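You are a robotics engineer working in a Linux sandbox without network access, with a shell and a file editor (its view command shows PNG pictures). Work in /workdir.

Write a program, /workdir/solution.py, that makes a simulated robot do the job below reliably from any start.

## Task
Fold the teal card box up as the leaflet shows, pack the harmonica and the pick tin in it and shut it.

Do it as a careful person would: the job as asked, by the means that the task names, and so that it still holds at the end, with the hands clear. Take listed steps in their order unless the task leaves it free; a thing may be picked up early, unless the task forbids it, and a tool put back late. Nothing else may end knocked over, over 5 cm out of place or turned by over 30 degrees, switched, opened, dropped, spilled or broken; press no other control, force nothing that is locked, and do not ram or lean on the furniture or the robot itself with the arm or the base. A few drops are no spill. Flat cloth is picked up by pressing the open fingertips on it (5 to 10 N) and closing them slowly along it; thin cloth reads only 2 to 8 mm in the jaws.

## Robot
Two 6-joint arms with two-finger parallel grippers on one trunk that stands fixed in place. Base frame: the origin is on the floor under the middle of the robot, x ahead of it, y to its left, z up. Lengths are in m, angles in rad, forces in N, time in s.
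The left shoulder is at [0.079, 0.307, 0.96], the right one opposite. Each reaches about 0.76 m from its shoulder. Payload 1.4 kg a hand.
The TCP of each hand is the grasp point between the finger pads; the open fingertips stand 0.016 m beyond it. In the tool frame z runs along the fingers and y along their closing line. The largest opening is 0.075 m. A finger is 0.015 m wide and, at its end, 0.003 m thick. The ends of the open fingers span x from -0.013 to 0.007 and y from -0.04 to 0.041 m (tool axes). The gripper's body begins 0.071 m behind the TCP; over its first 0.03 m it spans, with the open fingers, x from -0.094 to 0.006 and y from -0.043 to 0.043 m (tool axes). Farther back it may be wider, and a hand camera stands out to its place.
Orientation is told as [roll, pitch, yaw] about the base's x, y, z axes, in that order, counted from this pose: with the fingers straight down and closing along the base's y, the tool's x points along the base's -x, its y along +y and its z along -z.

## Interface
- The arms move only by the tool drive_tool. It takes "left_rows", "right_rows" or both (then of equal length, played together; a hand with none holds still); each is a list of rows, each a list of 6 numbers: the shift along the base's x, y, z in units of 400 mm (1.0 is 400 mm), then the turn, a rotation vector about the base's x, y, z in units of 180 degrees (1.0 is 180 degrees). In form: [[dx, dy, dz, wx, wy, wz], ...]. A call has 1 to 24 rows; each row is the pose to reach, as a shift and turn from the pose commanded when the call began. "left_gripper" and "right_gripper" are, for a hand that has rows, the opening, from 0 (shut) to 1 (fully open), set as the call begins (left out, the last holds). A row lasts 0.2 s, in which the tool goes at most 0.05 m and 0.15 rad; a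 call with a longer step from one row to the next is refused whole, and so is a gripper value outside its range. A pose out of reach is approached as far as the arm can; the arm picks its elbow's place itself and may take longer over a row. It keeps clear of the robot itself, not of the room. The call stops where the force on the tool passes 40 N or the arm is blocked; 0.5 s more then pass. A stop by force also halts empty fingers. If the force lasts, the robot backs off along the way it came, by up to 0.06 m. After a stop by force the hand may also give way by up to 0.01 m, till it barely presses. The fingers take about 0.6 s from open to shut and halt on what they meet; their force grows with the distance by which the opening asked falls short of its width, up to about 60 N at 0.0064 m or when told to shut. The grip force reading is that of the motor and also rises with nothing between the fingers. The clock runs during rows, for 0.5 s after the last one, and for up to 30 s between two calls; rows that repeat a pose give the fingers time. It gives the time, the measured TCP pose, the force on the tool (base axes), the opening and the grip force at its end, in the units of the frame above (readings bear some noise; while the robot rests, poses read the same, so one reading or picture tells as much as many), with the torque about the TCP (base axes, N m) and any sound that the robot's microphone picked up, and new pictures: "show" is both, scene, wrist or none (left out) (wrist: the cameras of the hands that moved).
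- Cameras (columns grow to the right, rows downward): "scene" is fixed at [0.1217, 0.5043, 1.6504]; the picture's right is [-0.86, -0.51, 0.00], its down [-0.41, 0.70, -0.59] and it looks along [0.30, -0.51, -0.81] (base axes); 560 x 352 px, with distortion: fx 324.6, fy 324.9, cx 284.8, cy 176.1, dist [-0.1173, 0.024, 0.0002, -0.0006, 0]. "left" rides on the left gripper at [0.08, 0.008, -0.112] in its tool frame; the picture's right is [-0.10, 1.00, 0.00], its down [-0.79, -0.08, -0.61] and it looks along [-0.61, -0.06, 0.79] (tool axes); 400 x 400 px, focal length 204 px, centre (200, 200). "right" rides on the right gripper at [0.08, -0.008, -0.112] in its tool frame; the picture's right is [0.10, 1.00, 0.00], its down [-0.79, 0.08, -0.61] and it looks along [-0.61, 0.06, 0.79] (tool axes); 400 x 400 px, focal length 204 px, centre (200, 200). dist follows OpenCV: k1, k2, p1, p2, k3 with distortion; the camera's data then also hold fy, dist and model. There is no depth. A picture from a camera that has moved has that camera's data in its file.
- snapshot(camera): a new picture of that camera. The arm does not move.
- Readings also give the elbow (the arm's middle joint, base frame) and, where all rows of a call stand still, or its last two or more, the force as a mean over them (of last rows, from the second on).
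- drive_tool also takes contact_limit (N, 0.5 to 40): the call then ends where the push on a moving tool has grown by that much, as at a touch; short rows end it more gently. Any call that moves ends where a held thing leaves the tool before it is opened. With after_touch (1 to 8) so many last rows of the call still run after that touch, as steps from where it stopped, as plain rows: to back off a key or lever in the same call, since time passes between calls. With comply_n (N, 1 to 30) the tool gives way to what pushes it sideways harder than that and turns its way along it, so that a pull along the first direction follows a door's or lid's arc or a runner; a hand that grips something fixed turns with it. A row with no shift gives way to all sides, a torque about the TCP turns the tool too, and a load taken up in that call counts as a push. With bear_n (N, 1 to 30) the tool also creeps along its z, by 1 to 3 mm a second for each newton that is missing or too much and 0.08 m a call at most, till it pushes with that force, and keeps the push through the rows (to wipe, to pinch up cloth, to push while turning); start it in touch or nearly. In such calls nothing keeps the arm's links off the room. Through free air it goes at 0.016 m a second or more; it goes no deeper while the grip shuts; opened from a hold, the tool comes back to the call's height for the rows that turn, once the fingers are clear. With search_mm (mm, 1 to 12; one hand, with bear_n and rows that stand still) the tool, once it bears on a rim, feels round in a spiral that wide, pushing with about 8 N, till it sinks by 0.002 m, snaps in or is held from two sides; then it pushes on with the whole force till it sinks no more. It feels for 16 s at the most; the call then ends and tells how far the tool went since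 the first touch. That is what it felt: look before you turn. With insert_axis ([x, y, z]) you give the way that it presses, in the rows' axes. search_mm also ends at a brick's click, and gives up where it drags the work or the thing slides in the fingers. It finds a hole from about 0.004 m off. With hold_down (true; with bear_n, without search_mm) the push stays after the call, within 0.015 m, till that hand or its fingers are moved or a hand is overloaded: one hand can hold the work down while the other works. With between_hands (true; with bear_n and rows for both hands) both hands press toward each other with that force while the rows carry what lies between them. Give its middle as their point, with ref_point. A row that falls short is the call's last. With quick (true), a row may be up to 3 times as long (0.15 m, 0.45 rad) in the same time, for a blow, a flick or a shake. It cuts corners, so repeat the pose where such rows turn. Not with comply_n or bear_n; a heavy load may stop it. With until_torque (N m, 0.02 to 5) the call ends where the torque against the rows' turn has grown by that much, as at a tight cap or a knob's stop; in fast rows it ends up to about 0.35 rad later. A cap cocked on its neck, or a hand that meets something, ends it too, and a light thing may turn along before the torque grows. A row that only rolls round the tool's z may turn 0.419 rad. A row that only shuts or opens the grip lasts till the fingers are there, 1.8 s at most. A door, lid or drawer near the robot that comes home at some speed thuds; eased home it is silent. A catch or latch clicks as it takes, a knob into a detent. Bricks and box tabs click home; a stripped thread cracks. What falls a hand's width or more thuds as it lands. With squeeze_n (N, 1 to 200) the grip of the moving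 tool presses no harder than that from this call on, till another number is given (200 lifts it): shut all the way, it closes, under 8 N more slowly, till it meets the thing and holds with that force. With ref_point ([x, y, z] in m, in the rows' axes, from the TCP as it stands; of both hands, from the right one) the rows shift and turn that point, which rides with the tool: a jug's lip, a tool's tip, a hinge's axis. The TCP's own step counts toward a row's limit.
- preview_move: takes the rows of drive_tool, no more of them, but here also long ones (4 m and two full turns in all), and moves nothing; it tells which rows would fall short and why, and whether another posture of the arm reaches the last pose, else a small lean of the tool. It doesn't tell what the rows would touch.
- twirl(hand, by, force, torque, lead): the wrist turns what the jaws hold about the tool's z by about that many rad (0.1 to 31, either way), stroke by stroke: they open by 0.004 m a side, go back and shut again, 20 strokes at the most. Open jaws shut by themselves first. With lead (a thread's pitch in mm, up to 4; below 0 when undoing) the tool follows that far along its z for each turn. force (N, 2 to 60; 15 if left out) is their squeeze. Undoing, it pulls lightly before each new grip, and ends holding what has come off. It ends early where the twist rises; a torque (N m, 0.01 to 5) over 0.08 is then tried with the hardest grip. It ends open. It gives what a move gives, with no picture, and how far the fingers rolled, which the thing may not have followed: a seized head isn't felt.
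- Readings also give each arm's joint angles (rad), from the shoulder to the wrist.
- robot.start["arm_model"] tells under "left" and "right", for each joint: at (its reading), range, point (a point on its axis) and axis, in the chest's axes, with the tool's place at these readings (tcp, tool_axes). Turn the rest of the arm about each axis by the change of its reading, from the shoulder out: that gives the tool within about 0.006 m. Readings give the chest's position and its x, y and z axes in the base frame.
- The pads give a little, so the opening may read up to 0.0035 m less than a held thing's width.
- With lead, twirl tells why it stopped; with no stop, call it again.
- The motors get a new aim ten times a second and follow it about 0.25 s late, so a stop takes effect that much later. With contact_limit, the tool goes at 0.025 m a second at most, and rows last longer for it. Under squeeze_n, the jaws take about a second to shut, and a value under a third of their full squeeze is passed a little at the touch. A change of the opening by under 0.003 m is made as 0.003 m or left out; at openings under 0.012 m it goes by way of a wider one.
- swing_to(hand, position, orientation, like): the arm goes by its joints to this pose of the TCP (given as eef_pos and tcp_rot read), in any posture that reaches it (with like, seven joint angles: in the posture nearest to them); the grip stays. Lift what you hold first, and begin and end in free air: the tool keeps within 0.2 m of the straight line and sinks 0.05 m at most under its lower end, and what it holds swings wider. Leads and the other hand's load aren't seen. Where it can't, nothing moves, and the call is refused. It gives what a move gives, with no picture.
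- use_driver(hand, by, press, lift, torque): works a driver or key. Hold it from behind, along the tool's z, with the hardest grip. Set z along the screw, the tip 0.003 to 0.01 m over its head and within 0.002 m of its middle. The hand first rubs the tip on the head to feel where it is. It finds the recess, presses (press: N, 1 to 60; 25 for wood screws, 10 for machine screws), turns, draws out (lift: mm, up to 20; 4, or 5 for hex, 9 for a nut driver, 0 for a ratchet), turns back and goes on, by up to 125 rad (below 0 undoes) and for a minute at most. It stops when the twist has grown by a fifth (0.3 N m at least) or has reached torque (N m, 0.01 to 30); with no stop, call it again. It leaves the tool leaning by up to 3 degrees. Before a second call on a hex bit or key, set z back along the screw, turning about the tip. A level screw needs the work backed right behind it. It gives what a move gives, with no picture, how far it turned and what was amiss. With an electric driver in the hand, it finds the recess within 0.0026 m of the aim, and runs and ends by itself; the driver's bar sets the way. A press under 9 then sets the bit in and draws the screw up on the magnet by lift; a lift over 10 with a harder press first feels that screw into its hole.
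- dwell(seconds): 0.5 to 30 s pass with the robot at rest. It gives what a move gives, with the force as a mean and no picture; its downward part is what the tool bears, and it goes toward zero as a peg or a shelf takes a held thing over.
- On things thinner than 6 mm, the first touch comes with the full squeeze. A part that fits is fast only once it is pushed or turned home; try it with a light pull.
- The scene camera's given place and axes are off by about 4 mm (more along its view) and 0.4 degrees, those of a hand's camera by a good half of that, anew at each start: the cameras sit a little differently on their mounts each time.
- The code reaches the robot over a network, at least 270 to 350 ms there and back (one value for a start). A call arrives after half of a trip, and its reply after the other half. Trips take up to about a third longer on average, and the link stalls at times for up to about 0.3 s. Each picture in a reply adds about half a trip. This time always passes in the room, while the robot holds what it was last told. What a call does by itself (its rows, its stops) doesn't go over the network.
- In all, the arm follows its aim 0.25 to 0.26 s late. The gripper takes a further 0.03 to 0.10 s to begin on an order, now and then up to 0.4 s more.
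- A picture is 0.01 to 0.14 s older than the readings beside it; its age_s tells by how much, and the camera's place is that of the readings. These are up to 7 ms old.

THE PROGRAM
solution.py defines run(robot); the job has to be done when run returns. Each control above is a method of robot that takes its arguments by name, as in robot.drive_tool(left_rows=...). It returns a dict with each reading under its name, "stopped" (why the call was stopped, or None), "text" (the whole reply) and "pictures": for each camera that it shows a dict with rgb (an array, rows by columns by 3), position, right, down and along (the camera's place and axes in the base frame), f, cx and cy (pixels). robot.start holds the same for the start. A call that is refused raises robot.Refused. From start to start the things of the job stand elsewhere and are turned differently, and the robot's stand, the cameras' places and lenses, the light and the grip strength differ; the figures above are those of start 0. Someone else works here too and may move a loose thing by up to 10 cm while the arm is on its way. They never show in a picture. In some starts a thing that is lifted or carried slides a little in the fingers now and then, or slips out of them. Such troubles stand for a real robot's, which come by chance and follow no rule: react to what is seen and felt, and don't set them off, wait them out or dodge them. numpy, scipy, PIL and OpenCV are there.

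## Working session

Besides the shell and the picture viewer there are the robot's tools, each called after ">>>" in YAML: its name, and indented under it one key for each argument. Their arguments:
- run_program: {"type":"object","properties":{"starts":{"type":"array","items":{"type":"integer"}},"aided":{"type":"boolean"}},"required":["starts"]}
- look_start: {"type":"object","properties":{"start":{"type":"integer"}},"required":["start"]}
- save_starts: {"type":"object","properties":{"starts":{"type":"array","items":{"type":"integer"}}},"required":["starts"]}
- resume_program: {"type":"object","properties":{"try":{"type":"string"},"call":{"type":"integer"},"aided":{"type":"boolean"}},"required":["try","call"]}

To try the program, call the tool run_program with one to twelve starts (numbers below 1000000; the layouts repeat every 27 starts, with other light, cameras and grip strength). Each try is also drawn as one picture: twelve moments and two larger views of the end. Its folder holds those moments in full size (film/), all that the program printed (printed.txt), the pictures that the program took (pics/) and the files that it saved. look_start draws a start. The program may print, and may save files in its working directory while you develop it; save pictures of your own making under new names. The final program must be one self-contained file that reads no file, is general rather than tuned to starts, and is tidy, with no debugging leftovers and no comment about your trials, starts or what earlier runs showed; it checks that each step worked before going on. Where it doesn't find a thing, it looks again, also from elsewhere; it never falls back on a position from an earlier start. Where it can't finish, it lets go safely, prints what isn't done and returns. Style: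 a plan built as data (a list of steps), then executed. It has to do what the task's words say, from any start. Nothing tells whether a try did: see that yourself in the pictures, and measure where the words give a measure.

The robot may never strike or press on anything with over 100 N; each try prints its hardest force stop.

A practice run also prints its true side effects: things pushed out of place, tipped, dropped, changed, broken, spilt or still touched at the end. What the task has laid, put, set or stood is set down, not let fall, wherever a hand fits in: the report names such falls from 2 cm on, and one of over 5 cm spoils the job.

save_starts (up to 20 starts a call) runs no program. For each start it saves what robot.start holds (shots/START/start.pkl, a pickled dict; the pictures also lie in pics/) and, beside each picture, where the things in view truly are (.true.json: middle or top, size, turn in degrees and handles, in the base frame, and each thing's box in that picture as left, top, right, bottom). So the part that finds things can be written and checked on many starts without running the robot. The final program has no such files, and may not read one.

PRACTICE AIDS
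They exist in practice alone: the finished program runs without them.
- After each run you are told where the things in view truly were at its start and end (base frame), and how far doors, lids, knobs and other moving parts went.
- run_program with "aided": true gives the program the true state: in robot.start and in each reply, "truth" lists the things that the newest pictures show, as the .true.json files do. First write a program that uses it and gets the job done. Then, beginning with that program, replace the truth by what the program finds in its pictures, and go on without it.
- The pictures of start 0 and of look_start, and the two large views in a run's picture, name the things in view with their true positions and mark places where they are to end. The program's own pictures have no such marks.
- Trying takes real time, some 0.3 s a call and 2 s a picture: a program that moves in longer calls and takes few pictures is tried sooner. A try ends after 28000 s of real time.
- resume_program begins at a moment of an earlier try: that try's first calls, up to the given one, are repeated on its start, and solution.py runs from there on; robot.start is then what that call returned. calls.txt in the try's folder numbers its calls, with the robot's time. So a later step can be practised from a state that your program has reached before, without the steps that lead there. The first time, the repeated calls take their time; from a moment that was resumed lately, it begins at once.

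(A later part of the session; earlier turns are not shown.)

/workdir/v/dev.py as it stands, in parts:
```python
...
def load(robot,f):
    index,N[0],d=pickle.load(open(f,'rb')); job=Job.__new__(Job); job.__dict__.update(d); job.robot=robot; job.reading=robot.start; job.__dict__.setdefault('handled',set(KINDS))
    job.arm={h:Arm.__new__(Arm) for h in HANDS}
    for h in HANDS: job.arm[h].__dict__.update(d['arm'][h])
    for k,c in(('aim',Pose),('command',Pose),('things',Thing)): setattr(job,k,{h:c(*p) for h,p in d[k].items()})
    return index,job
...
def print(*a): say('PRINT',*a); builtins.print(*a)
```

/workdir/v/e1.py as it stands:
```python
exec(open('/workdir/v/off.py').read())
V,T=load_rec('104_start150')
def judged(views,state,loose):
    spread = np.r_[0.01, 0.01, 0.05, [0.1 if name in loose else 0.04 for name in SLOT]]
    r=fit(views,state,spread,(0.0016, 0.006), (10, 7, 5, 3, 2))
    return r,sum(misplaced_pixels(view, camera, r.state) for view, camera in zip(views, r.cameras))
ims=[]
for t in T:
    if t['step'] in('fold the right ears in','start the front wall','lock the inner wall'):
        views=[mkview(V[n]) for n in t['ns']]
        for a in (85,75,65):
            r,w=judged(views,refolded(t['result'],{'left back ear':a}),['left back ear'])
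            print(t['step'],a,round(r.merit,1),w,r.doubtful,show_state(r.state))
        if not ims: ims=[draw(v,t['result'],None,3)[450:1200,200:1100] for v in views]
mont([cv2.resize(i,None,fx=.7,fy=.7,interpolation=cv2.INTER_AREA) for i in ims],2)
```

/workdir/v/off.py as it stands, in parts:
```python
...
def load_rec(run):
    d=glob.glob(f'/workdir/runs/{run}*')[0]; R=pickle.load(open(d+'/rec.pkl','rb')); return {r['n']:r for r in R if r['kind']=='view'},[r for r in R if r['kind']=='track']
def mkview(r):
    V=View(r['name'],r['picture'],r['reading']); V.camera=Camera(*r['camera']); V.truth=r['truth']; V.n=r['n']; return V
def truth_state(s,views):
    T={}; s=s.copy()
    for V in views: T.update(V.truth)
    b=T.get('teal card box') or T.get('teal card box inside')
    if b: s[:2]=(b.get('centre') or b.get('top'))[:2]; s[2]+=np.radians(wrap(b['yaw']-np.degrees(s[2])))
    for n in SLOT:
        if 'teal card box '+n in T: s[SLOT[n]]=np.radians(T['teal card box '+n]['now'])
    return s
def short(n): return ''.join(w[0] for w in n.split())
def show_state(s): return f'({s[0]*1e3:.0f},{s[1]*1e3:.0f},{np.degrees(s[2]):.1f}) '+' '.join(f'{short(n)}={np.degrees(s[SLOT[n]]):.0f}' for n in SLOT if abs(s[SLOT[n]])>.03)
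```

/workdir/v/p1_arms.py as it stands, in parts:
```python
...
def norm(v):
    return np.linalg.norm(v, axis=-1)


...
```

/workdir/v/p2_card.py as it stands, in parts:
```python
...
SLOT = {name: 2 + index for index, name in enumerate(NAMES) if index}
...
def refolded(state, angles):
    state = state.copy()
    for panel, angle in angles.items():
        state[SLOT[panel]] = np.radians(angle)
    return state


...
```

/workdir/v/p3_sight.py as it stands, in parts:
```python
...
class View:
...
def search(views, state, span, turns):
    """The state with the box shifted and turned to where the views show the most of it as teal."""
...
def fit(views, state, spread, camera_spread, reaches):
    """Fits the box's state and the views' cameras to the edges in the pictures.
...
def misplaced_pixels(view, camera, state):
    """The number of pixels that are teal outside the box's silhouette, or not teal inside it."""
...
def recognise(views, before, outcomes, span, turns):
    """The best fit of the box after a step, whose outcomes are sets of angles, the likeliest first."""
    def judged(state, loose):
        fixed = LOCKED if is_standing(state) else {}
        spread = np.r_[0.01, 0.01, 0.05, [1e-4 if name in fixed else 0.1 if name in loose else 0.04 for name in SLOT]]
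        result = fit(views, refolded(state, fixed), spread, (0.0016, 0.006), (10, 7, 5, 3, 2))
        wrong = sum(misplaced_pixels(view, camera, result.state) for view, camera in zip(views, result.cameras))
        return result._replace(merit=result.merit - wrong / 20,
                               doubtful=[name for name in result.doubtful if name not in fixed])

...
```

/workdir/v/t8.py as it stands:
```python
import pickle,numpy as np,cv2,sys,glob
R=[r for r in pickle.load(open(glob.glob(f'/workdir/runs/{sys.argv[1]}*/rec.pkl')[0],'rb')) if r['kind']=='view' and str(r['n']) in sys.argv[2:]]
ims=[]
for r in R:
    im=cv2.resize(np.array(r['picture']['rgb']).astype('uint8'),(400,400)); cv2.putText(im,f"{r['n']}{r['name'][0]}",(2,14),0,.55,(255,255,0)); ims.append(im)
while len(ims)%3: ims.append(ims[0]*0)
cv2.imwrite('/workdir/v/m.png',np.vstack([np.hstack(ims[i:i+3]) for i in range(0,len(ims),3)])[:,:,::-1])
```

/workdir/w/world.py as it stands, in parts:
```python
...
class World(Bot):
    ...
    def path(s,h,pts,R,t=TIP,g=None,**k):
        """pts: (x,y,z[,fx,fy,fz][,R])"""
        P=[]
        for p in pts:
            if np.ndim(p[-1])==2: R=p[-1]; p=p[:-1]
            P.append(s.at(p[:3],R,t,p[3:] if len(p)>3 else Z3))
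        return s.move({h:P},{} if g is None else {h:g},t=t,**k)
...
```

```bash
cd /workdir; sed -n 215,250p v/p3_sight.py; python3 - <<'E'
import pickle,numpy as np
np.set_printoptions(precision=0,suppress=True,linewidth=200)
R=pickle.load(open('runs/111_start227/rec.pkl','rb'))
for r in R:
    if r['kind']=='track' and r['ns'][0] in (181,190): print(r['ns'],r['loose'],np.degrees(r['prior'][3:]),np.degrees(r['result'][3:]))
E
python3 v/t8.py 111_start227 181 182 190 191; ls v/*.py; sed -n '/== \[198\]/,/== \[2[0-9]*\] fold the back/p' runs/111_start227/log.txt | cut -c1-130 | head -30
```

```text
    differs = (silhouette != (view.teal > TEAL)) & (view.hidden == 0)
    return cv2.erode(differs.astype('u1'), np.ones((3, 3), 'u1')).sum()


def recognise(views, before, outcomes, span, turns):
    """The best fit of the box after a step, whose outcomes are sets of angles, the likeliest first."""
    def judged(state, loose):
        fixed = LOCKED if is_standing(state) else {}
        spread = np.r_[0.01, 0.01, 0.05, [1e-4 if name in fixed else 0.1 if name in loose else 0.04 for name in SLOT]]
        result = fit(views, refolded(state, fixed), spread, (0.0016, 0.006), (10, 7, 5, 3, 2))
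        wrong = sum(misplaced_pixels(view, camera, result.state) for view, camera in zip(views, result.cameras))
        return result._replace(merit=result.merit - wrong / 20,
                               doubtful=[name for name in result.doubtful if name not in fixed])

    tried = [judged(search(views, refolded(before, angles), span, turns), angles) for angles in [*outcomes, {}]]
    best = max(tried, key=lambda result: result.merit + 20 * (result is tried[0]))
    for _ in range(4):
        best = judged(best.state, best.doubtful)
        suspects = sorted(best.doubtful, key=lambda name: not any(name in angles for angles in outcomes))
        rivals = [judged(refolded(best.state, {panel: angle}), [panel])
                  for panel in suspects[:2] if best.share > 0.5 for angle in range(-45, 100, 20)]
        rivals = [rival for rival in rivals if rival.merit > best.merit + 20]
        if not rivals:
            break
        best = max(rivals, key=lambda rival: rival.merit)
    return best


# ---------------------------------------------------------------- finding the harmonica and the pick tin

def brass(rgb):
    return np.minimum(rgb[..., 1], 1.2 * rgb[..., 0]) - rgb[..., 2] - np.maximum(0, rgb[..., 0] - 1.5 * rgb[..., 1])


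def red(rgb):
    return rgb[..., 0] - rgb[..., 1:].max(-1)
[181, 182] [{'front wall': np.int64(52), 'wall top': np.int64(42), 'inner wall': np.int64(8)}, {'front wall': np.int64(52), 'wall top': np.int64(38), 'inner wall': np.int64(28)}, {'front wall': np.int64(45), 'wall top': np.int64(5), 'inner wall': np.int64(5)}] [84. 83. 85. 87. 85. 88. 51. 40.  6.  1. -0. -1. -2. -0.] [89. 89. 90. 90. 87. 88. 90. 87. 92.  0. -0. -0. -1. -1.]
[190, 191] [{'left side': 89, 'right side': 89, 'left front ear': 90, 'right front ear': 90, 'front wall': 89.5, 'wall top': 87, 'inner wall': 92}, {'front wall': np.int64(52), 'wall top': np.int64(42), 'inner wall': np.int64(8)}, {'front wall': np.int64(52), 'wall top': np.int64(38), 'inner wall': np.int64(28)}, {'front wall': np.int64(45), 'wall top': np.int64(5), 'inner wall': np.int64(5)}, {'front wall': np.int64(52), 'wall top': np.int64(52), 'inner wall': np.int64(58)}] [89. 89. 90. 90. 87. 88. 90. 87. 92.  0. -0. -0. -1. -1.] [86. 83. 85. 90. 85. 87. 37. 53. 18.  1. -1. -1. -2. -0.]
v/crop.py
v/dev.py
v/e1.py
v/final_103.py
v/g1.py
v/g2.py
v/h1.py
v/h2.py
v/h3.py
v/h4.py
v/h5.py
v/h6.py
v/h7.py
v/lid.py
v/off.py
v/p1_arms.py
v/p2_card.py
v/p3_sight.py
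v/p4_job.py
v/p5_steps.py
v/p6_plan.py
v/pm.py
v/t1.py
v/t10.py
v/t11.py
v/t12.py
v/t13.py
v/t14.py
v/t15.py
v/t2.py
v/t3.py
v/t4.py
v/t5.py
v/t6.py
v/t7.py
v/t7b.py
v/t8.py
v/t9.py
v/z1.py
== [198] lock the inner wall (real 798s)
#199 418s l -35,20,1 aim -32,20,0 f 0,0,-18 w0.0 | r 23,-171,95 aim 21,-168,95 f 0,0,0 w0.0 | 
#200 420s r 22,-88,73 aim 21,-88,72 f 0,0,0 w53.7 | 
#201 424s r 23,-22,53 aim 21,-14,50 f 0,0,-4 w53.4 | 
#202 428s l -130,-31,108 aim -130,-30,110 f 0,0,0 w0.0 | 
#203 429s r 25,-27,26 aim 21,-14,41 f 0,0,-7 w50.7 | 
#204 431s r 27,-28,18 aim 21,-17,32 f 0,0,-7 w44.7 | 
#205 432s r 27,-32,15 aim 21,-23,23 f 0,0,-6 w37.8 | 
#206 434s r 26,-37,13 aim 21,-29,17 f 0,0,-5 w30.0 | 
#207 435s r 26,-43,12 aim 21,-38,13 f 0,0,-4 w21.9 | 
#208 437s r 23,-46,13 aim 21,-47,11 f 0,0,-3 w8.4 | 
#209 439s r 23,-46,13 aim 21,-47,11 f 0,0,-3 w8.4 | 
#210 441s l -62,-47,52 aim -62,-47,49 f 0,0,0 w0.0 | 
#211 443s l -64,-47,48 aim -62,-47,48 f 0,0,-10 w0.0 | 
#212 445s l -65,-49,45 aim -62,-47,48 f 0,0,-22 w0.0 | 
#213 447s r 25,-49,8 aim 21,-47,11 f 0,0,-3 w12.3 |  heard: click, click
#214 448s l -76,-49,68 aim -76,-47,72 f 0,0,0 w0.0 | 
#215 450s r 22,-48,9 aim 21,-47,11 f 0,0,0 w12.3 | 
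#216 452s r 21,-47,10 aim 21,-47,11 f 0,0,0 w75.0 | 
#217 453s r 22,-52,87 aim 21,-52,90 f 0,0,0 w75.0 | 
#218 457s l -88,62,182 aim -89,62,180 f 0,0,0 w0.0 | r 89,-1,180 aim 90,-2,180 f 0,0,0 w0.0 | 
   TRUE (441,7,-89.0) rs=89 ls=89 rfe=90 lfe=90 rbe=81 lbe=84 fw=89 wt=89 iw=90  
   err (-4.6,-3.3,-1.0) [2.0s] share 0.96
== [220] fold the back wall up (real 894s)
```

View /workdir/v/m.png

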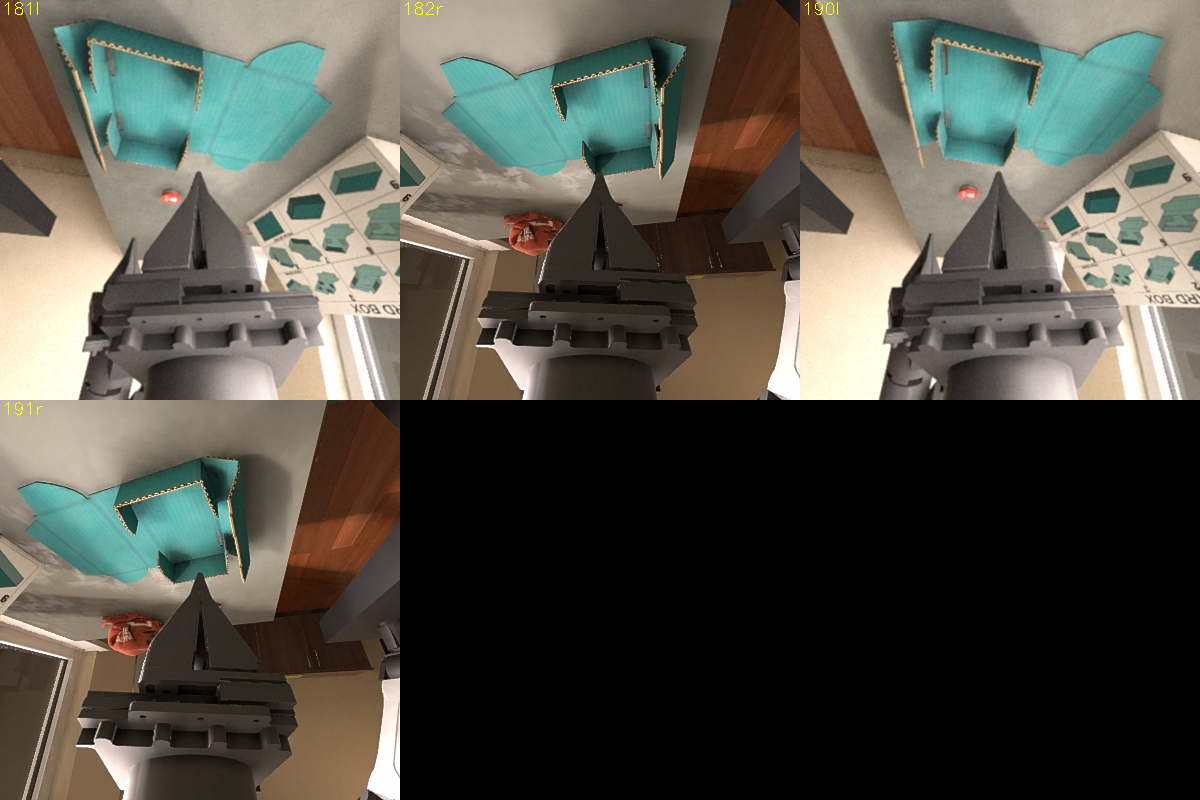

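```bash
cd /workdir; grep -l "recognise" v/t*.py v/h*.py v/e1.py; cat v/t15.py | head -40; nproc
```

```text
v/t14.py
v/t15.py
v/t2.py
v/t4.py
v/t7.py
v/t7b.py
exec(open('/workdir/v/off.py').read())
V,T=load_rec(sys.argv[1]); t=[t for t in T if int(sys.argv[2]) in t['ns']][0]
views=[mkview(V[n]) for n in t['ns']]; print('prior',show_state(t['prior']))
_fit=fit
def fit(views,state,*a):
    r=_fit(views,state,*a); print(show_state(state)[-42:],'->',show_state(r.state)[-42:],round(r.merit),sum(misplaced_pixels(v,c,r.state) for v,c in zip(views,r.cameras)),f'{r.share:.2f}',r.doubtful); return r
r=recognise(views,t['prior'],t['loose'],*t['args'][0])
2
```

```bash
cd /workdir; cat v/off.py; python3 v/t15.py 111_start227 181 | cut -c1-230; cat v/t14.py
```

```text
import pickle,json,glob,sys,time,os
exec(''.join(open(f).read() for f in sorted(glob.glob('/workdir/v/p[1-6]_*.py'))))
np.set_printoptions(precision=3,suppress=True,linewidth=220)
def shot_truth(s):
    T={}
    for f in glob.glob(f'/workdir/shots/{s}/pics/*.true.json'):
        for t in json.load(open(f))['things']: T[t['name']]=t
    return T
def draw(view,state,cam=None,sc=2):
    cam=cam or view.camera; im=cv2.resize(view.picture['rgb'][...,::-1],None,fx=sc,fy=sc,interpolation=cv2.INTER_CUBIC)
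    e=visible_edges(state,view,cam); s,w=match(view,e,3)
    cv2.drawContours(im,[(c*sc).astype(np.int32) for c in cv2.findContours(view.hidden.astype('u1'),cv2.RETR_LIST,cv2.CHAIN_APPROX_SIMPLE)[0]],-1,(255,0,0),1)
    for q,b,g in zip(e.pixels,e.against_card,(w>0)&(abs(s)<1.5)): cv2.circle(im,tuple(int(a) for a in q*sc),1,((255,255,255) if b else (0,255,255)) if g else (0,0,255),-1)
    return im if view.name=='scene' else im[::-1,::-1].copy()
def mont(ims,cols,f='/workdir/v/m.png'):
    H=max(i.shape[0] for i in ims); W=max(i.shape[1] for i in ims)
    ims=[cv2.copyMakeBorder(i,0,H-i.shape[0],0,W-i.shape[1],0) for i in ims]
    while len(ims)%cols: ims.append(ims[0]*0)
    cv2.imwrite(f,np.vstack([np.hstack(ims[i:i+cols]) for i in range(0,len(ims),cols)]))
def label(im,t): cv2.putText(im,str(t),(3,14),0,.5,(0,255,255),1); return im
def load_rec(run):
    d=glob.glob(f'/workdir/runs/{run}*')[0]; R=pickle.load(open(d+'/rec.pkl','rb')); return {r['n']:r for r in R if r['kind']=='view'},[r for r in R if r['kind']=='track']
def mkview(r):
    V=View(r['name'],r['picture'],r['reading']); V.camera=Camera(*r['camera']); V.truth=r['truth']; V.n=r['n']; return V
def truth_state(s,views):
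    T={}; s=s.copy()
    for V in views: T.update(V.truth)
    b=T.get('teal card box') or T.get('teal card box inside')
    if b: s[:2]=(b.get('centre') or b.get('top'))[:2]; s[2]+=np.radians(wrap(b['yaw']-np.degrees(s[2])))
    for n in SLOT:
        if 'teal card box '+n in T: s[SLOT[n]]=np.radians(T['teal card box '+n]['now'])
    return s
def short(n): return ''.join(w[0] for w in n.split())
def show_state(s): return f'({s[0]*1e3:.0f},{s[1]*1e3:.0f},{np.degrees(s[2]):.1f}) '+' '.join(f'{short(n)}={np.degrees(s[SLOT[n]]):.0f}' for n in SLOT if abs(s[SLOT[n]])>.03)
prior (412,2,-89.7) rs=84 ls=83 rfe=85 lfe=87 rbe=85 lbe=88 fw=51 wt=40 iw=6
e=85 lfe=87 rbe=85 lbe=88 fw=52 wt=42 iw=8 -> fe=88 rbe=85 lbe=88 fw=68 wt=38 l=-2 lf=-2 -66 5821 0.61 ['right front ear', 'left front ear', 'right back ear', 'left back ear', 'front wall', 'inner wall', 'lid', 'right lid wing', '
=85 lfe=87 rbe=85 lbe=88 fw=52 wt=38 iw=28 -> =85 lfe=87 rbe=82 lbe=88 fw=85 wt=33 iw=20 85 6171 0.70 ['left front ear', 'right back ear', 'left back ear', 'front wall', 'wall top', 'inner wall']
fe=85 lfe=87 rbe=85 lbe=88 fw=45 wt=5 iw=5 -> fe=85 lfe=86 rbe=85 lbe=88 fw=49 wt=5 iw=5 308 12907 0.76 ['inner wall']
e=85 lfe=87 rbe=85 lbe=88 fw=51 wt=40 iw=6 ->  rbe=84 lbe=88 fw=54 wt=42 iw=7 l=-2 lf=-2 -298 7187 0.48 ['right front ear', 'left front ear', 'right back ear', 'left back ear', 'front wall', 'wall top', 'inner wall', 'lid', 'lid f
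=90 lfe=90 rbe=82 lbe=88 fw=90 wt=87 iw=92 -> =90 lfe=90 rbe=87 lbe=88 fw=90 wt=87 iw=92 346 5804 0.85 ['front wall', 'wall top', 'inner wall']
exec(open('/workdir/v/off.py').read())
V,T=load_rec(sys.argv[1]); t=[t for t in T if int(sys.argv[2]) in t['ns']][0]
views=[mkview(V[n]) for n in t['ns']]; r=recognise(views,t['prior'],t['loose'],*t['args'][0]); print(show_state(r.state),r.merit,r.share,r.doubtful)
mont([draw(v,r.state,c,2)[100:700] for v,c in zip(views,r.cameras)],2)
```

```bash
cd /workdir; cat > v/t16.py <<'E'
exec(open('/workdir/v/off.py').read())
V,T=load_rec('111_start227'); t=[t for t in T if 181 in t['ns']][0]
views=[mkview(V[n]) for n in t['ns']]
def j(state,loose):
    spread = np.r_[0.01, 0.01, 0.05, [0.1 if name in loose else 0.04 for name in SLOT]]
    r=fit(views,state,spread,(0.0016,0.006),(10,7,5,3,2))
    print(show_state(state),'->',show_state(r.state),round(r.merit),sum(misplaced_pixels(v,c,r.state) for v,c in zip(views,r.cameras)),f'{r.share:.2f}')
for a in t['loose']+[{}]:
    s=refolded(t['prior'],a); j(s,a); j(search(views,s,*t['args'][0]),a)
j(truth_state(t['prior'],views),{})
E
python3 v/t16.py | sed 's/ [rl][fb]e=[0-9]*//g'
```

```text
(412,2,-89.7) rs=84 ls=83 fw=52 wt=42 iw=8 -> (412,2,-89.7) rs=86 ls=83 fw=51 wt=54 iw=18 638 3664 0.96
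(447,7,-89.7) rs=84 ls=83 fw=52 wt=42 iw=8 -> (422,1,-89.1) rs=86 ls=83 fw=68 wt=38 l=-2 lf=-2 -66 5821 0.61
(412,2,-89.7) rs=84 ls=83 fw=52 wt=38 iw=28 -> (412,2,-89.7) rs=86 ls=83 fw=52 wt=44 iw=28 639 3708 0.96
(447,7,-89.7) rs=84 ls=83 fw=52 wt=38 iw=28 -> (417,1,-89.5) rs=85 ls=83 fw=85 wt=33 iw=20 85 6171 0.70
(412,2,-89.7) rs=84 ls=83 fw=45 wt=5 iw=5 -> (412,1,-89.6) rs=86 ls=83 fw=49 wt=5 iw=5 302 12896 0.76
(427,2,-86.7) rs=84 ls=83 fw=45 wt=5 iw=5 -> (412,1,-89.6) rs=86 ls=83 fw=49 wt=5 iw=5 308 12907 0.76
(412,2,-89.7) rs=84 ls=83 fw=51 wt=40 iw=6 -> (412,1,-89.7) rs=86 ls=83 fw=51 wt=40 iw=6 453 6304 0.85
(447,7,-89.7) rs=84 ls=83 fw=51 wt=40 iw=6 -> (430,1,-88.7) rs=86 ls=83 fw=54 wt=42 iw=7 l=-2 lf=-2 -298 7187 0.48
(414,4,-89.0) rs=87 ls=84 fw=51 wt=51 iw=24 -> (412,2,-89.7) rs=86 ls=83 fw=51 wt=50 iw=23 649 3686 0.96
```

```bash
cd /workdir; python3 - <<'E'
p='v/p3_sight.py'; s=open(p).read()
old=s[s.index("    tried = [judged(search("):s.index("    for _ in range(4):\n        best = judged(best.state")]
new='''    def outcome(angles):
        state = refolded(before, angles)
        starts = state, search(views, state, span, turns)
        return max((judged(start, angles) for start in starts), key=lambda result: result.merit)

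    tried = [outcome(angles) for angles in [*outcomes, {}]]
    best = max(tried, key=lambda result: result.merit + 20 * (result is tried[0]))
'''
open(p,'w').write(s.replace(old,new))
E
cat > v/t17.py <<'E'
import os; os.environ['OMP_NUM_THREADS']=os.environ['OPENBLAS_NUM_THREADS']='1'
exec(open('/workdir/v/off.py').read()); cv2.setNumThreads(1)
for d in sys.argv[1:]:
    V,T=load_rec(os.path.basename(d))
    for t in T:
        views=[mkview(V[n]) for n in t['ns']]
        if not any(v.truth for v in views): continue
        t0=time.time(); r=recognise(views,t['prior'],t['loose'],*t['args'][0]); t0=time.time()-t0
        out=[]
        for s in (t['result'],r.state):
            e=s-truth_state(s,views); k=abs(e[3:]).argmax(); out.append((np.degrees(e[3+k]),short(list(SLOT)[k])))
        print(os.path.basename(d),t['ns'][0],t['step'].replace(' ','_'),f'{out[0][0]:.0f} {out[0][1]} {out[1][0]:.0f} {out[1][1]} {norm((r.state-t["result"])[:2])*1e3:.1f} {r.share:.2f} {t0:.1f}',flush=True)
E
python3 v/t17.py runs/107_* > /tmp/a.txt 2>&1 & python3 v/t17.py runs/111_* > /tmp/b.txt 2>&1; wait; cat /tmp/a.txt /tmp/b.txt | wc -l
```

```text
443
```

```bash
cd /workdir; cat /tmp/a.txt /tmp/b.txt | python3 -c "
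import sys,numpy as np
R=[l.split() for l in sys.stdin]
o=np.array([abs(float(r[3])) for r in R]); n=np.array([abs(float(r[5])) for r in R])
for th in (5,8,12,20): print(th,(o>th).sum(),(n>th).sum())
print('time',np.mean([float(r[9]) for r in R]),max(float(r[9]) for r in R),'least share',sorted(float(r[8]) for r in R)[:8])
for r,a,b in zip(R,o,n):
    if max(a,b)>14 or abs(a-b)>5 or float(r[7])>1.5: print(*r)
"
```

```text
5 27 26
8 15 14
12 7 6
20 1 0
time 1.5952595936794582 9.4 least share [0.79, 0.83, 0.84, 0.84, 0.84, 0.84, 0.84, 0.85]
107_start185 170 fold_the_wall_top_over -15 iw -17 iw 0.1 0.98 4.2
111_start227 181 lock_the_inner_wall 68 iw -5 iw 1.1 0.96 2.3
111_start230 170 fold_the_wall_top_over -16 iw -15 iw 0.4 0.98 4.2
```

```bash
cd /workdir; sed -n '/pack the harmonica (real/,/pack the pick tin (real/p' runs/111_start187/log.txt | cut -c1-170; sed -n '/^def red/,$p' v/p3_sight.py
```

```text
== [263] pack the harmonica (real 1067s)
#264 549s r 341,-27,180 aim 342,-27,180 f 0,0,0 w0.0 | 
#265 552s l -379,195,79 aim -380,194,75 f 0,0,0 w75.0 | 
   SPOT #266 harmonica 0.61 at 548,382 145 true 540,378,760 -34.0 tilt 0
#267 555s l -382,194,10 aim -383,193,6 f 0,0,0 w54.9 | 
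#268 557s l -382,193,8 aim -383,193,6 f 0,0,0 w26.4 | 
#269 559s l -376,192,57 aim -23,13,64 f 0,0,0 w0.0 |  stopped in row 4 (left hand): the held thing left the tool; the commanded pose is now the measured one
PRINT pack the harmonica: stopped in row 4 (left hand): the held thing left the tool; the commanded pose is now the measured one
#270 560s l -376,192,64 aim -375,193,65 f 0,0,0 w0.0 | r 341,-27,180 aim 341,-27,180 f 0,0,0 w0.0 | 
#271 562s l -376,193,65 aim -375,193,65 f 0,0,0 w26.1 | r 341,-27,180 aim 341,-27,180 f 0,0,0 w26.1 | 
  !! {'left reach': '3@3/4 [-0.09  0.97  0.72  1.35  1.56 -0.73]'}
#272 564s l -377,191,126 aim -375,193,130 f 0,0,0 w26.1 | r 340,-27,180 aim 341,-27,180 f 0,0,0 w26.1 | 
  !! {'left reach': '3@0/12 [-0.09  0.97  0.72  1.35  1.56 -0.73]'}
#273 567s l -94,66,177 aim -91,67,180 f 0,0,0 w0.0 | r 93,8,179 aim 90,10,180 f 0,0,0 w0.0 | 
#274 568s swing l 420,93,928 
#275 569s swing r 359,-91,930 
   TRUE (341,1,-91.0) rs=89 ls=89 rfe=90 rbe=85 lbe=85 wt=86 iw=93 bw=38 lf=59 rlw=94 llw=94  
   err (9.8,1.5,0.4) [0.6s] share 0.95
== [277] pack the harmonica (real 1106s)
#278 574s r 342,-28,180 aim 343,-27,180 f 0,0,0 w0.0 | 
#279 577s l -380,194,78 aim -381,194,75 f 0,0,0 w75.0 | 
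   SPOT #280 harmonica 0.66 at 540,374 163 true 532,368,760 -17.0 tilt 0
#281 580s l -373,188,80 aim -373,186,75 f 0,0,0 w75.0 | 
   SPOT #282 harmonica 0.70 at 541,372 163 true 532,368,760 -17.0 tilt 0
#283 583s l -372,188,9 aim -371,186,5 f 0,0,0 w54.9 | 
#284 585s l -372,187,6 aim -371,186,5 f 0,0,0 w0.0 | 
PRINT pack the harmonica: the fingers missed the harmonica
#285 586s l -372,187,6 aim -371,186,5 f 0,0,0 w0.0 | r 342,-27,180 aim 343,-27,180 f 0,0,0 w0.0 | 
#286 588s l -372,187,6 aim -371,186,5 f 0,0,0 w26.1 | r 343,-28,180 aim 343,-27,180 f 0,0,0 w26.1 | 
  !! {'left reach': '2@5/6 [-0.1   0.97  0.72  1.35  1.6  -0.41]'}
#287 590s l -371,186,125 aim -371,186,130 f 0,0,0 w26.1 | r 343,-28,180 aim 343,-27,180 f 0,0,0 w26.1 | 
  !! {'left reach': '2@0/12 [-0.1   0.97  0.72  1.35  1.6  -0.41]'}
#288 594s l -92,69,176 aim -91,68,180 f 0,0,0 w0.0 | r 93,9,180 aim 90,10,180 f 0,0,0 w0.0 | 
   TRUE (341,1,-91.0) rs=89 ls=89 rfe=90 rbe=85 lbe=85 wt=86 iw=93 bw=38 lf=59 rlw=94 llw=94  
   err (9.8,1.5,0.4) [0.6s] share 0.96
== [290] pack the harmonica (real 1141s)
#291 598s r 342,-28,181 aim 343,-27,180 f 0,0,0 w0.0 | 
#292 601s l -370,188,79 aim -372,186,75 f 0,0,0 w75.0 | 
   SPOT #293 harmonica 0.36 at 482,402 164 true 474,401,760 -17.0 tilt 0
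#294 604s l -400,129,78 aim -401,127,75 f 0,0,0 w75.0 | 
   SPOT #295 harmonica 0.60 at 481,404 164 true 474,401,760 -17.0 tilt 0
#296 607s l -402,128,8 aim -402,126,4 f 0,0,0 w54.9 | 
#297 609s l -402,127,7 aim -402,126,4 f 0,0,0 w26.4 | 
#298 613s l -22,13,63 aim -23,13,64 f 0,0,0 w26.4 | 
#299 615s l -22,12,6 aim -23,13,0 f 0,0,-2 w26.4 | 
#300 617s l -24,11,-3 aim -23,13,0 f 0,0,-2 w35.4 | 
#301 619s l -23,13,86 aim -22,13,90 f 0,0,0 w35.4 | 
   SPOT #302 harmonica 0.72 at 366,24 114 true 352,27,763 -66.0 tilt 0
#303 623s l -91,68,178 aim -91,68,180 f 0,0,0 w0.0 | r 92,9,180 aim 90,10,180 f 0,0,0 w0.0 | 
   TRUE (341,1,-91.0) rs=89 ls=89 rfe=90 rbe=85 lbe=85 wt=86 iw=93 bw=38 lf=59 rlw=94 llw=94  
   err (10.6,2.2,0.5) [0.6s] share 0.95
== [305] pack the pick tin (real 1193s)
def red(rgb):
    return rgb[..., 0] - rgb[..., 1:].max(-1)


# rim: the height of the outline, within which the tint shows
Look = namedtuple('Look', 'length width rim tint least_score')
# in_box: X and Y of its place, and the heading of the hand that lays it there; looks: lying flat, then on edge
Kind = namedtuple('Kind', 'hand length width least_width in_box looks')
KINDS = {'harmonica': Kind('left', 0.1, 0.027, 0.016, (-23, 13, -155),
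                           [Look(0.1, 0.027, 0.014, brass, 0.33), Look(0.1, 0.009, 0.027, red, 0.68)]),
         'pick tin': Kind('right', 0.05, 0.05, 0.044, (45, -6, -40), [Look(0.05, 0.05, 0.017, red, 0.55)])}
Thing = namedtuple('Thing', 'xy heading')


def half_outline(look):
    """Points halfway around a thing that lies along x, and their outward normals, in stretches."""
    if look.length == look.width:
        normals = vec(cos_sin(np.arange(0, 180, 12))).T
        return [(part * look.width / 2, part) for part in (normals[:8], normals[8:])]
    return [(vec([(x * look.length, look.width / 2) for x in np.linspace(-0.45, 0.45, 10)]), vec([(0, 1)] * 10)),
            (vec([(look.length / 2, y * look.width) for y in np.linspace(-0.35, 0.35, 6)]), vec([(1, 0)] * 6))]


def scan_for(view, look, centre, span, grid, headings):
    """How well, and where near a centre, an outline shows best: alike on opposite sides, with no card within."""
    reach, rim = int(span / grid), int(0.065 / grid)
    cells = np.mgrid[-reach - rim:reach + rim + 1, -reach - rim:reach + rim + 1].transpose(1, 2, 0)
    pixels = view.project(np.dstack([centre + cells * grid, np.full(cells.shape[:2], TABLE + look.rim)]))
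    rgb = np.dstack([view.at(channel, pixels) for channel in view.rgb.transpose(2, 0, 1)]).astype('f4')
    rgb = cv2.GaussianBlur(rgb, (0, 0), 0.001 / grid)
    light = rgb.mean(-1) + 20
    card = np.clip(((rgb[..., 1:].mean(-1) - rgb[..., 0]) / light - TEAL) / 0.15, 0, 1)
    maps = np.stack([np.log(light) / 0.3, np.clip(look.tint(rgb) / light / 0.35, 0, 2), card])
    best, size, stretches = (-np.inf, None), 2 * reach + 1, half_outline(look)
    middle_line = np.outer(np.linspace(-0.4, 0.4, 5), (look.length, 0))

    def probed(points, heading):
        """The maps at points of the thing, for all its places."""
        corners = np.round(points @ rot_z(heading)[:2, :2].T / grid).astype(int) + rim
        return [maps[:, i:i + size, j:j + size] for i, j in corners]

    def shown(points, normals, heading):
        total = 0
        for point, normal in zip(points, normals):
            inner, outer, beyond = probed(point + normal * vec([[-0.002], [0.003], [0.008]]), heading)
            edge = 0.4 * np.minimum(abs(inner[0] - outer[0]), 1) + np.clip(inner[1] - outer[1], -1, 1)
            total += np.nan_to_num(edge - 0.3 * np.minimum(abs(outer - beyond)[:2].sum(0), 1))
        return total / sum(2 * len(points) for points, _ in stretches)

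    for heading in headings:
        pairs = [(shown(*stretch, heading), shown(*stretch, heading + 180)) for stretch in stretches]
        on_card = np.mean([np.nan_to_num(inside[2]) for inside in probed(middle_line, heading)], 0)
        score = sum(one + other - 0.4 * abs(one - other) for one, other in pairs) - 0.8 * on_card
        if score.max() > best[0]:
            shift = (vec(np.unravel_index(score.argmax(), score.shape)) - reach) * grid
            best = score.max(), Thing(centre + shift, heading)
    return best


def spot_thing(view, look, centre, span):
    is_long = look.length > look.width
    _, rough = scan_for(view, look, centre, span, 0.002, range(0, 180, 5) if is_long else [0])
    return scan_for(view, look, rough.xy, 0.005, 0.0005, rough.heading + np.arange(-4, 5) if is_long else [0])
```

```bash
cd /workdir; awk 'length>120' v/p[1-6]_*.py; cat v/p[1-6]_*.py > solution.py; python3 -m py_compile solution.py && cp solution.py v/final_112.py; python3 -m pyflakes solution.py 2>&1 | head; grep -n "#" solution.py | grep -v "# ---" | cut -c1-150; grep -n "open(\|truth\|pickle" solution.py; wc -l solution.py
```

```text
python3.13: No module named pyflakes
79:STIFFNESS = vec([80, 75, 75, 10.5, 10.3, 10.3])  # N m per rad
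87:# `spot`, a point in the tool's axes, is to be at `point` and to push with `force`.
134:        self.offset = np.zeros(6)  # true joint angles less their readings
135:        self.mount = np.zeros(3)  # the hand camera's true place less the given one
192:        self.adrift = set(HANDS)  # hands whose commanded pose is not known exactly
241:            # Card that gives way between the fingers reads as a thing lost; any other stop gets one more try.
343:# The box's state is a vector: x, y, yaw, and then the angle of each panel's crease.
391:                    y = -0.1574 if 0.032 < abs(x) < 0.064 else -0.1544  # the two tabs
500:TEAL = 0.2  # a pixel that is more teal than this shows card
501:FAINT = 0.4  # what an edge of card against card counts for, beside one against the table
668:# rim: the height of the outline, within which the tint shows
670:# in_box: X and Y of its place, and the heading of the hand that lays it there; looks: lying flat, then on edge
750:FACING = rot_z(-90)  # the box frame's axes when the box's front faces the robot
753:LOOKOUTS = [(0.41, 0.24, 10), (0.49, 0.22, 0), (0.4, 0.3, 50), (0.36, 0.15, -20), (0.4, 0.06, 0)]  # x, y, roll
754:# lean, to, roll, and the fingertips' place: ahead of the box, to the hand's side of it, above it
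757:PRESSED = TABLE - 0.001  # the height of TIP when the shut fingers press on the flat blank
758:# seen: the camera's pose that fits the view, if the blank lies as in the state
769:        self.handled = set()  # things that may have rolled over in slipping
770:        self.bends = {}  # how far each side was last bent over
773:        self.touches = {}  # for each hand, a reading at which it pressed on the flat blank
956:WORK_PLACE = vec([0.412, 0, -np.pi / 2])  # while the walls are folded
957:LID_PLACE = vec([0.365, 0, -np.pi / 2])  # while the lid's edges are folded and the box is packed
958:SHUT_PLACE = vec([0.385, -0.02, 0])  # while the lid is shut
1098:        job.box[:2] += (job.true_pose(other).point - held_at)[:2]  # the prying has slid the blank a little
1186:LEVEL = (90, 75, 15)  # the angles at which the inner wall lies level over the ears
1572:# outcomes: the angles that a try may leave, the one intended first; place: where the box has to lie for it
1653 solution.py
```

>>> run_program:
  starts: [244,246,248,250,253,255,256,259,262,263,266,269]

```text
start 244: the program ran to its end; ended at 634 s after 298 calls; force stops 0; side effects: none; picture: runs/112_start244/film.png
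truly, at the start (base frame, m): teal card box middle [0.473, 0.001, 0.751], turned -74.0 degrees; harmonica middle [0.522, 0.278, 0.76], turned -6.0 degrees; teal card box inside top [0.475, 0.001, 0.753], turned -74.0 degrees; pick tin middle [0.535, -0.256, 0.759], turned -69.0 degrees; red plug middle [0.612, -0.441, 0.757], turned 90.0 degrees; red plug middle [0.612, -0.483, 0.757], turned 90.0 degrees; green plug middle [0.612, -0.524, 0.757], turned 90.0 degrees; teal card box right front ear middle [0.424, -0.128, 0.751], turned to -0.0 degrees (shut 90.0, open 0.0); green plug middle [0.612, -0.566, 0.757], turned 90.0 degrees; teal card box left front ear middle [0.364, 0.084, 0.751], turned to -0.0 degrees (shut 90.0, open 0.0)
truly, at the end (base frame, m): teal card box middle [0.387, -0.026, 0.751], turned -1.0 degrees; teal card box wall top middle [0.387, -0.08, 0.799], turned to 86.0 degrees (shut 90.0, open 0.0); teal card box front wall middle [0.386, -0.083, 0.775], turned to 89.4 degrees (shut 90.0, open 0.0); teal card box inner wall middle [0.387, -0.076, 0.776], turned to 93.2 degrees (shut 90.0, open 0.0); teal card box lid flap middle [0.387, -0.071, 0.777], turned to 85.7 degrees (shut 90.0, open 0.0); teal card box lid middle [0.387, -0.019, 0.797], turned to 94.0 degrees (shut 90.0, open 0.0); teal card box back wall middle [0.388, 0.031, 0.775], turned to 87.4 degrees (shut 90.0, open 0.0); teal card box right side middle [0.474, -0.027, 0.775], turned to 89.6 degrees (shut 90.0, open 0.0); teal card box left side middle [0.301, -0.025, 0.775], turned to 89.6 degrees (shut 90.0, open 0.0); box leaflet middle [0.856, -0.026, 0.883], turned -83.0 degrees; red plug middle [0.612, -0.441, 0.757], turned 90.0 degrees; orange t-shirt middle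 [0.735, 0.369, 0.784], its own corners (two of the hem, then the upper outer ends) [[0.814, 0.373, 0.751], [0.744, 0.361, 0.751], [0.681, 0.464, 0.751], [0.788, 0.307, 0.751]], the middle of its top edge [0.654, 0.381, 0.76], 17% lying open
truly, parts that move: teal card box right front ear turns from 90 (shut) to 0 (open) degrees: -0 at the start, -16.2 to 147.1 on the way, 89.6 at the end; teal card box left front ear turns from 90 (shut) to 0 (open) degrees: -0 at the start, -27.2 to 147.7 on the way, 89.6 at the end; teal card box left side turns from 90 (shut) to 0 (open) degrees: -0 at the start, -0 to 146 on the way, 89.6 at the end; teal card box left back ear turns from 90 (shut) to 0 (open) degrees: 0 at the start, -27.1 to 150.4 on the way, 89.4 at the end; teal card box left lid wing turns from 90 (shut) to 0 (open) degrees: 0 at the start, 0 to 172 on the way, 93.4 at the end; teal card box front wall turns from 90 (shut) to 0 (open) degrees: -0 at the start, -0 to 92.2 on the way, 89.4 at the end; teal card box back wall turns from 90 (shut) to 0 (open) degrees: -0 at the start, -0.2 to 90.5 on the way, 87.4 at the end; teal card box wall top turns from 90 (shut) to 0 (open) degrees: -0 at the start, -0 to 88.6 on the way, 86 at the end
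The box is folded, packed and shut.

start 246: the program ran to its end; ended at 625 s after 295 calls; force stops 0; side effects: none; picture: runs/112_start246/film.png
truly, at the start (base frame, m): teal card box middle [0.485, -0.059, 0.751], turned -90.0 degrees; harmonica middle [0.492, 0.273, 0.76], turned 141.0 degrees; teal card box inside top [0.487, -0.059, 0.753], turned -90.0 degrees; pick tin middle [0.522, -0.254, 0.759], turned -83.0 degrees; teal card box right front ear middle [0.402, -0.168, 0.751], turned to -0.0 degrees (shut 90.0, open 0.0); red plug middle [0.612, -0.483, 0.757], turned 90.0 degrees; red plug middle [0.612, -0.441, 0.757], turned 90.0 degrees; green plug middle [0.612, -0.524, 0.757], turned 90.0 degrees
truly, at the end (base frame, m): teal card box middle [0.381, -0.025, 0.751], turned 0.0 degrees; teal card box wall top middle [0.382, -0.079, 0.799], turned to 87.4 degrees (shut 90.0, open 0.0); teal card box front wall middle [0.382, -0.082, 0.775], turned to 89.4 degrees (shut 90.0, open 0.0); teal card box lid flap middle [0.382, -0.071, 0.777], turned to 85.8 degrees (shut 90.0, open 0.0); teal card box inner wall middle [0.382, -0.075, 0.776], turned to 91.8 degrees (shut 90.0, open 0.0); teal card box lid middle [0.381, -0.018, 0.797], turned to 93.9 degrees (shut 90.0, open 0.0); teal card box back wall middle [0.381, 0.032, 0.775], turned to 87.4 degrees (shut 90.0, open 0.0); teal card box right side middle [0.468, -0.025, 0.775], turned to 89.4 degrees (shut 90.0, open 0.0); teal card box left side middle [0.295, -0.026, 0.775], turned to 89.4 degrees (shut 90.0, open 0.0); orange t-shirt middle [0.734, 0.369, 0.784], its own corners (two of the hem, then the upper outer ends) [[0.814, 0.374, 0.751], [0.743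, 0.361, 0.751], [0.681, 0.464, 0.751], [0.788, 0.308, 0.751]], the middle of its top edge [0.654, 0.381, 0.76], 17% lying open; red plug middle [0.612, -0.441, 0.757], turned 90.0 degrees
truly, parts that move: teal card box right front ear turns from 90 (shut) to 0 (open) degrees: -0 at the start, -18.4 to 149.2 on the way, 89.6 at the end; teal card box left front ear turns from 90 (shut) to 0 (open) degrees: -0 at the start, -27 to 148.8 on the way, 89.6 at the end; teal card box left side turns from 90 (shut) to 0 (open) degrees: -0 at the start, -0.2 to 145.9 on the way, 89.4 at the end; teal card box left back ear turns from 90 (shut) to 0 (open) degrees: 0 at the start, -26.9 to 149.6 on the way, 89.4 at the end; teal card box front wall turns from 90 (shut) to 0 (open) degrees: -0 at the start, -0 to 91.8 on the way, 89.4 at the end; teal card box wall top turns from 90 (shut) to 0 (open) degrees: -0 at the start, -0.1 to 97.1 on the way, 87.4 at the end; teal card box inner wall turns from 90 (shut) to 0 (open) degrees: -0 at the start, -0 to 107 on the way, 91.8 at the end; teal card box left lid wing turns from 90 (shut) to 0 (open) degrees: 0 at the start, 0 to 172 on the way, 92.9 at the end
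The box is folded, packed and shut.

start 248: the program ran to its end; ended at 661 s after 318 calls; force stops 1, the hardest at 40 N; side effects: none; picture: runs/112_start248/film.png
truly, at the start (base frame, m): teal card box middle [0.468, 0.054, 0.751], turned -102.0 degrees; harmonica middle [0.468, 0.341, 0.76], turned 11.0 degrees; teal card box inside top [0.469, 0.054, 0.753], turned -102.0 degrees; pick tin middle [0.517, -0.163, 0.759], turned -116.0 degrees; teal card box inner wall middle [0.337, 0.081, 0.751], turned to -0.0 degrees (shut 90.0, open 0.0); teal card box wall top middle [0.363, 0.076, 0.751], turned to -0.0 degrees (shut 90.0, open 0.0); teal card box left front ear middle [0.41, 0.178, 0.751], turned to -0.0 degrees (shut 90.0, open 0.0); teal card box front wall middle [0.389, 0.07, 0.751], turned to -0.0 degrees (shut 90.0, open 0.0); teal card box left side middle [0.49, 0.162, 0.751], turned to -0.0 degrees (shut 90.0, open 0.0); teal card box right front ear middle [0.364, -0.037, 0.751], turned to -0.0 degrees (shut 90.0, open 0.0); teal card box right side middle [0.445, -0.054, 0.751], turned to -0.0 degrees (shut 90.0, open 0.0); teal card box left back ear middle [0.568, 0.145, 0.751], turned to 0.0 degrees (shut 90.0, open 0.0); teal card box back wall middle [0.546, 0.037, 0.751], turned to -0.0 degrees (shut 90.0, open 0.0); teal card box right back ear middle [0.523, -0.07, 0.751], turned to 0.0 degrees (shut 90.0, open 0.0); teal card box left lid wing middle [0.642, 0.118, 0.751], turned to 0.0 degrees (shut 90.0, open 0.0); teal card box lid middle [0.62, 0.022, 0.751], turned to -0.0 degrees (shut 90.0, open 0.0)
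truly, at the end (base frame, m): teal card box wall top middle [0.4, -0.076, 0.799], turned to 82.6 degrees (shut 90.0, open 0.0); teal card box front wall middle [0.4, -0.08, 0.775], turned to 89.4 degrees (shut 90.0, open 0.0); teal card box inner wall middle [0.4, -0.073, 0.776], turned to 96.4 degrees (shut 90.0, open 0.0); teal card box lid flap middle [0.399, -0.068, 0.777], turned to 85.9 degrees (shut 90.0, open 0.0); teal card box lid middle [0.397, -0.016, 0.797], turned to 93.8 degrees (shut 90.0, open 0.0); teal card box back wall middle [0.395, 0.035, 0.775], turned to 87.4 degrees (shut 90.0, open 0.0); teal card box right side middle [0.484, -0.019, 0.775], turned to 89.4 degrees (shut 90.0, open 0.0); teal card box left side middle [0.311, -0.026, 0.775], turned to 89.4 degrees (shut 90.0, open 0.0); green plug middle [0.612, -0.424, 0.757], turned 90.0 degrees; box leaflet middle [0.892, 0.152, 0.883], turned -90.0 degrees
truly, parts that move: teal card box inner wall turns from 90 (shut) to 0 (open) degrees: -0 at the start, -0 to 116.4 on the way, 96.4 at the end; teal card box wall top turns from 90 (shut) to 0 (open) degrees: -0 at the start, -0.1 to 86 on the way, 82.6 at the end; teal card box left front ear turns from 90 (shut) to 0 (open) degrees: -0 at the start, -17.7 to 147.2 on the way, 89.6 at the end; teal card box front wall turns from 90 (shut) to 0 (open) degrees: -0 at the start, -0 to 92.4 on the way, 89.4 at the end; teal card box left side turns from 90 (shut) to 0 (open) degrees: -0 at the start, -0 to 142.5 on the way, 89.4 at the end; teal card box right front ear turns from 90 (shut) to 0 (open) degrees: -0 at the start, -26.9 to 147.6 on the way, 89.6 at the end; teal card box right side turns from 90 (shut) to 0 (open) degrees: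 -0 at the start, -0 to 145.8 on the way, 89.4 at the end; teal card box left back ear turns from 90 (shut) to 0 (open) degrees: 0 at the start, -17.7 to 151.6 on the way, 89.4 at the end
The box is folded, packed and shut.

start 250: the program ran to its end; ended at 648 s after 303 calls; force stops 0; side effects: none; picture: runs/112_start250/film.png
truly, at the start (base frame, m): teal card box middle [0.435, -0.025, 0.751], turned -65.0 degrees; harmonica middle [0.367, 0.22, 0.76], turned 78.0 degrees; teal card box inside top [0.437, -0.025, 0.753], turned -65.0 degrees; pick tin middle [0.408, -0.298, 0.759], turned -80.0 degrees; teal card box right front ear middle [0.407, -0.16, 0.751], turned to -0.0 degrees (shut 90.0, open 0.0); teal card box inner wall middle [0.314, -0.082, 0.751], turned to -0.0 degrees (shut 90.0, open 0.0); teal card box wall top middle [0.338, -0.071, 0.751], turned to -0.0 degrees (shut 90.0, open 0.0); teal card box front wall middle [0.362, -0.059, 0.751], turned to -0.0 degrees (shut 90.0, open 0.0); teal card box right side middle [0.482, -0.125, 0.751], turned to -0.0 degrees (shut 90.0, open 0.0); teal card box right back ear middle [0.554, -0.091, 0.751], turned to 0.0 degrees (shut 90.0, open 0.0); teal card box left front ear middle [0.314, 0.04, 0.751], turned to -0.0 degrees (shut 90.0, open 0.0); teal card box back wall middle [0.508, 0.009, 0.751], turned to -0.0 degrees (shut 90.0, open 0.0); teal card box left side middle [0.389, 0.075, 0.751], turned to -0.0 degrees (shut 90.0, open 0.0); teal card box right lid wing middle [0.62, -0.048, 0.751], turned to 0.0 degrees (shut 90.0, open 0.0); teal card box left back ear middle [0.461, 0.108, 0.751], turned to 0.0 degrees (shut 90.0, open 0.0); red plug middle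 [0.512, -0.491, 0.757], turned 90.0 degrees
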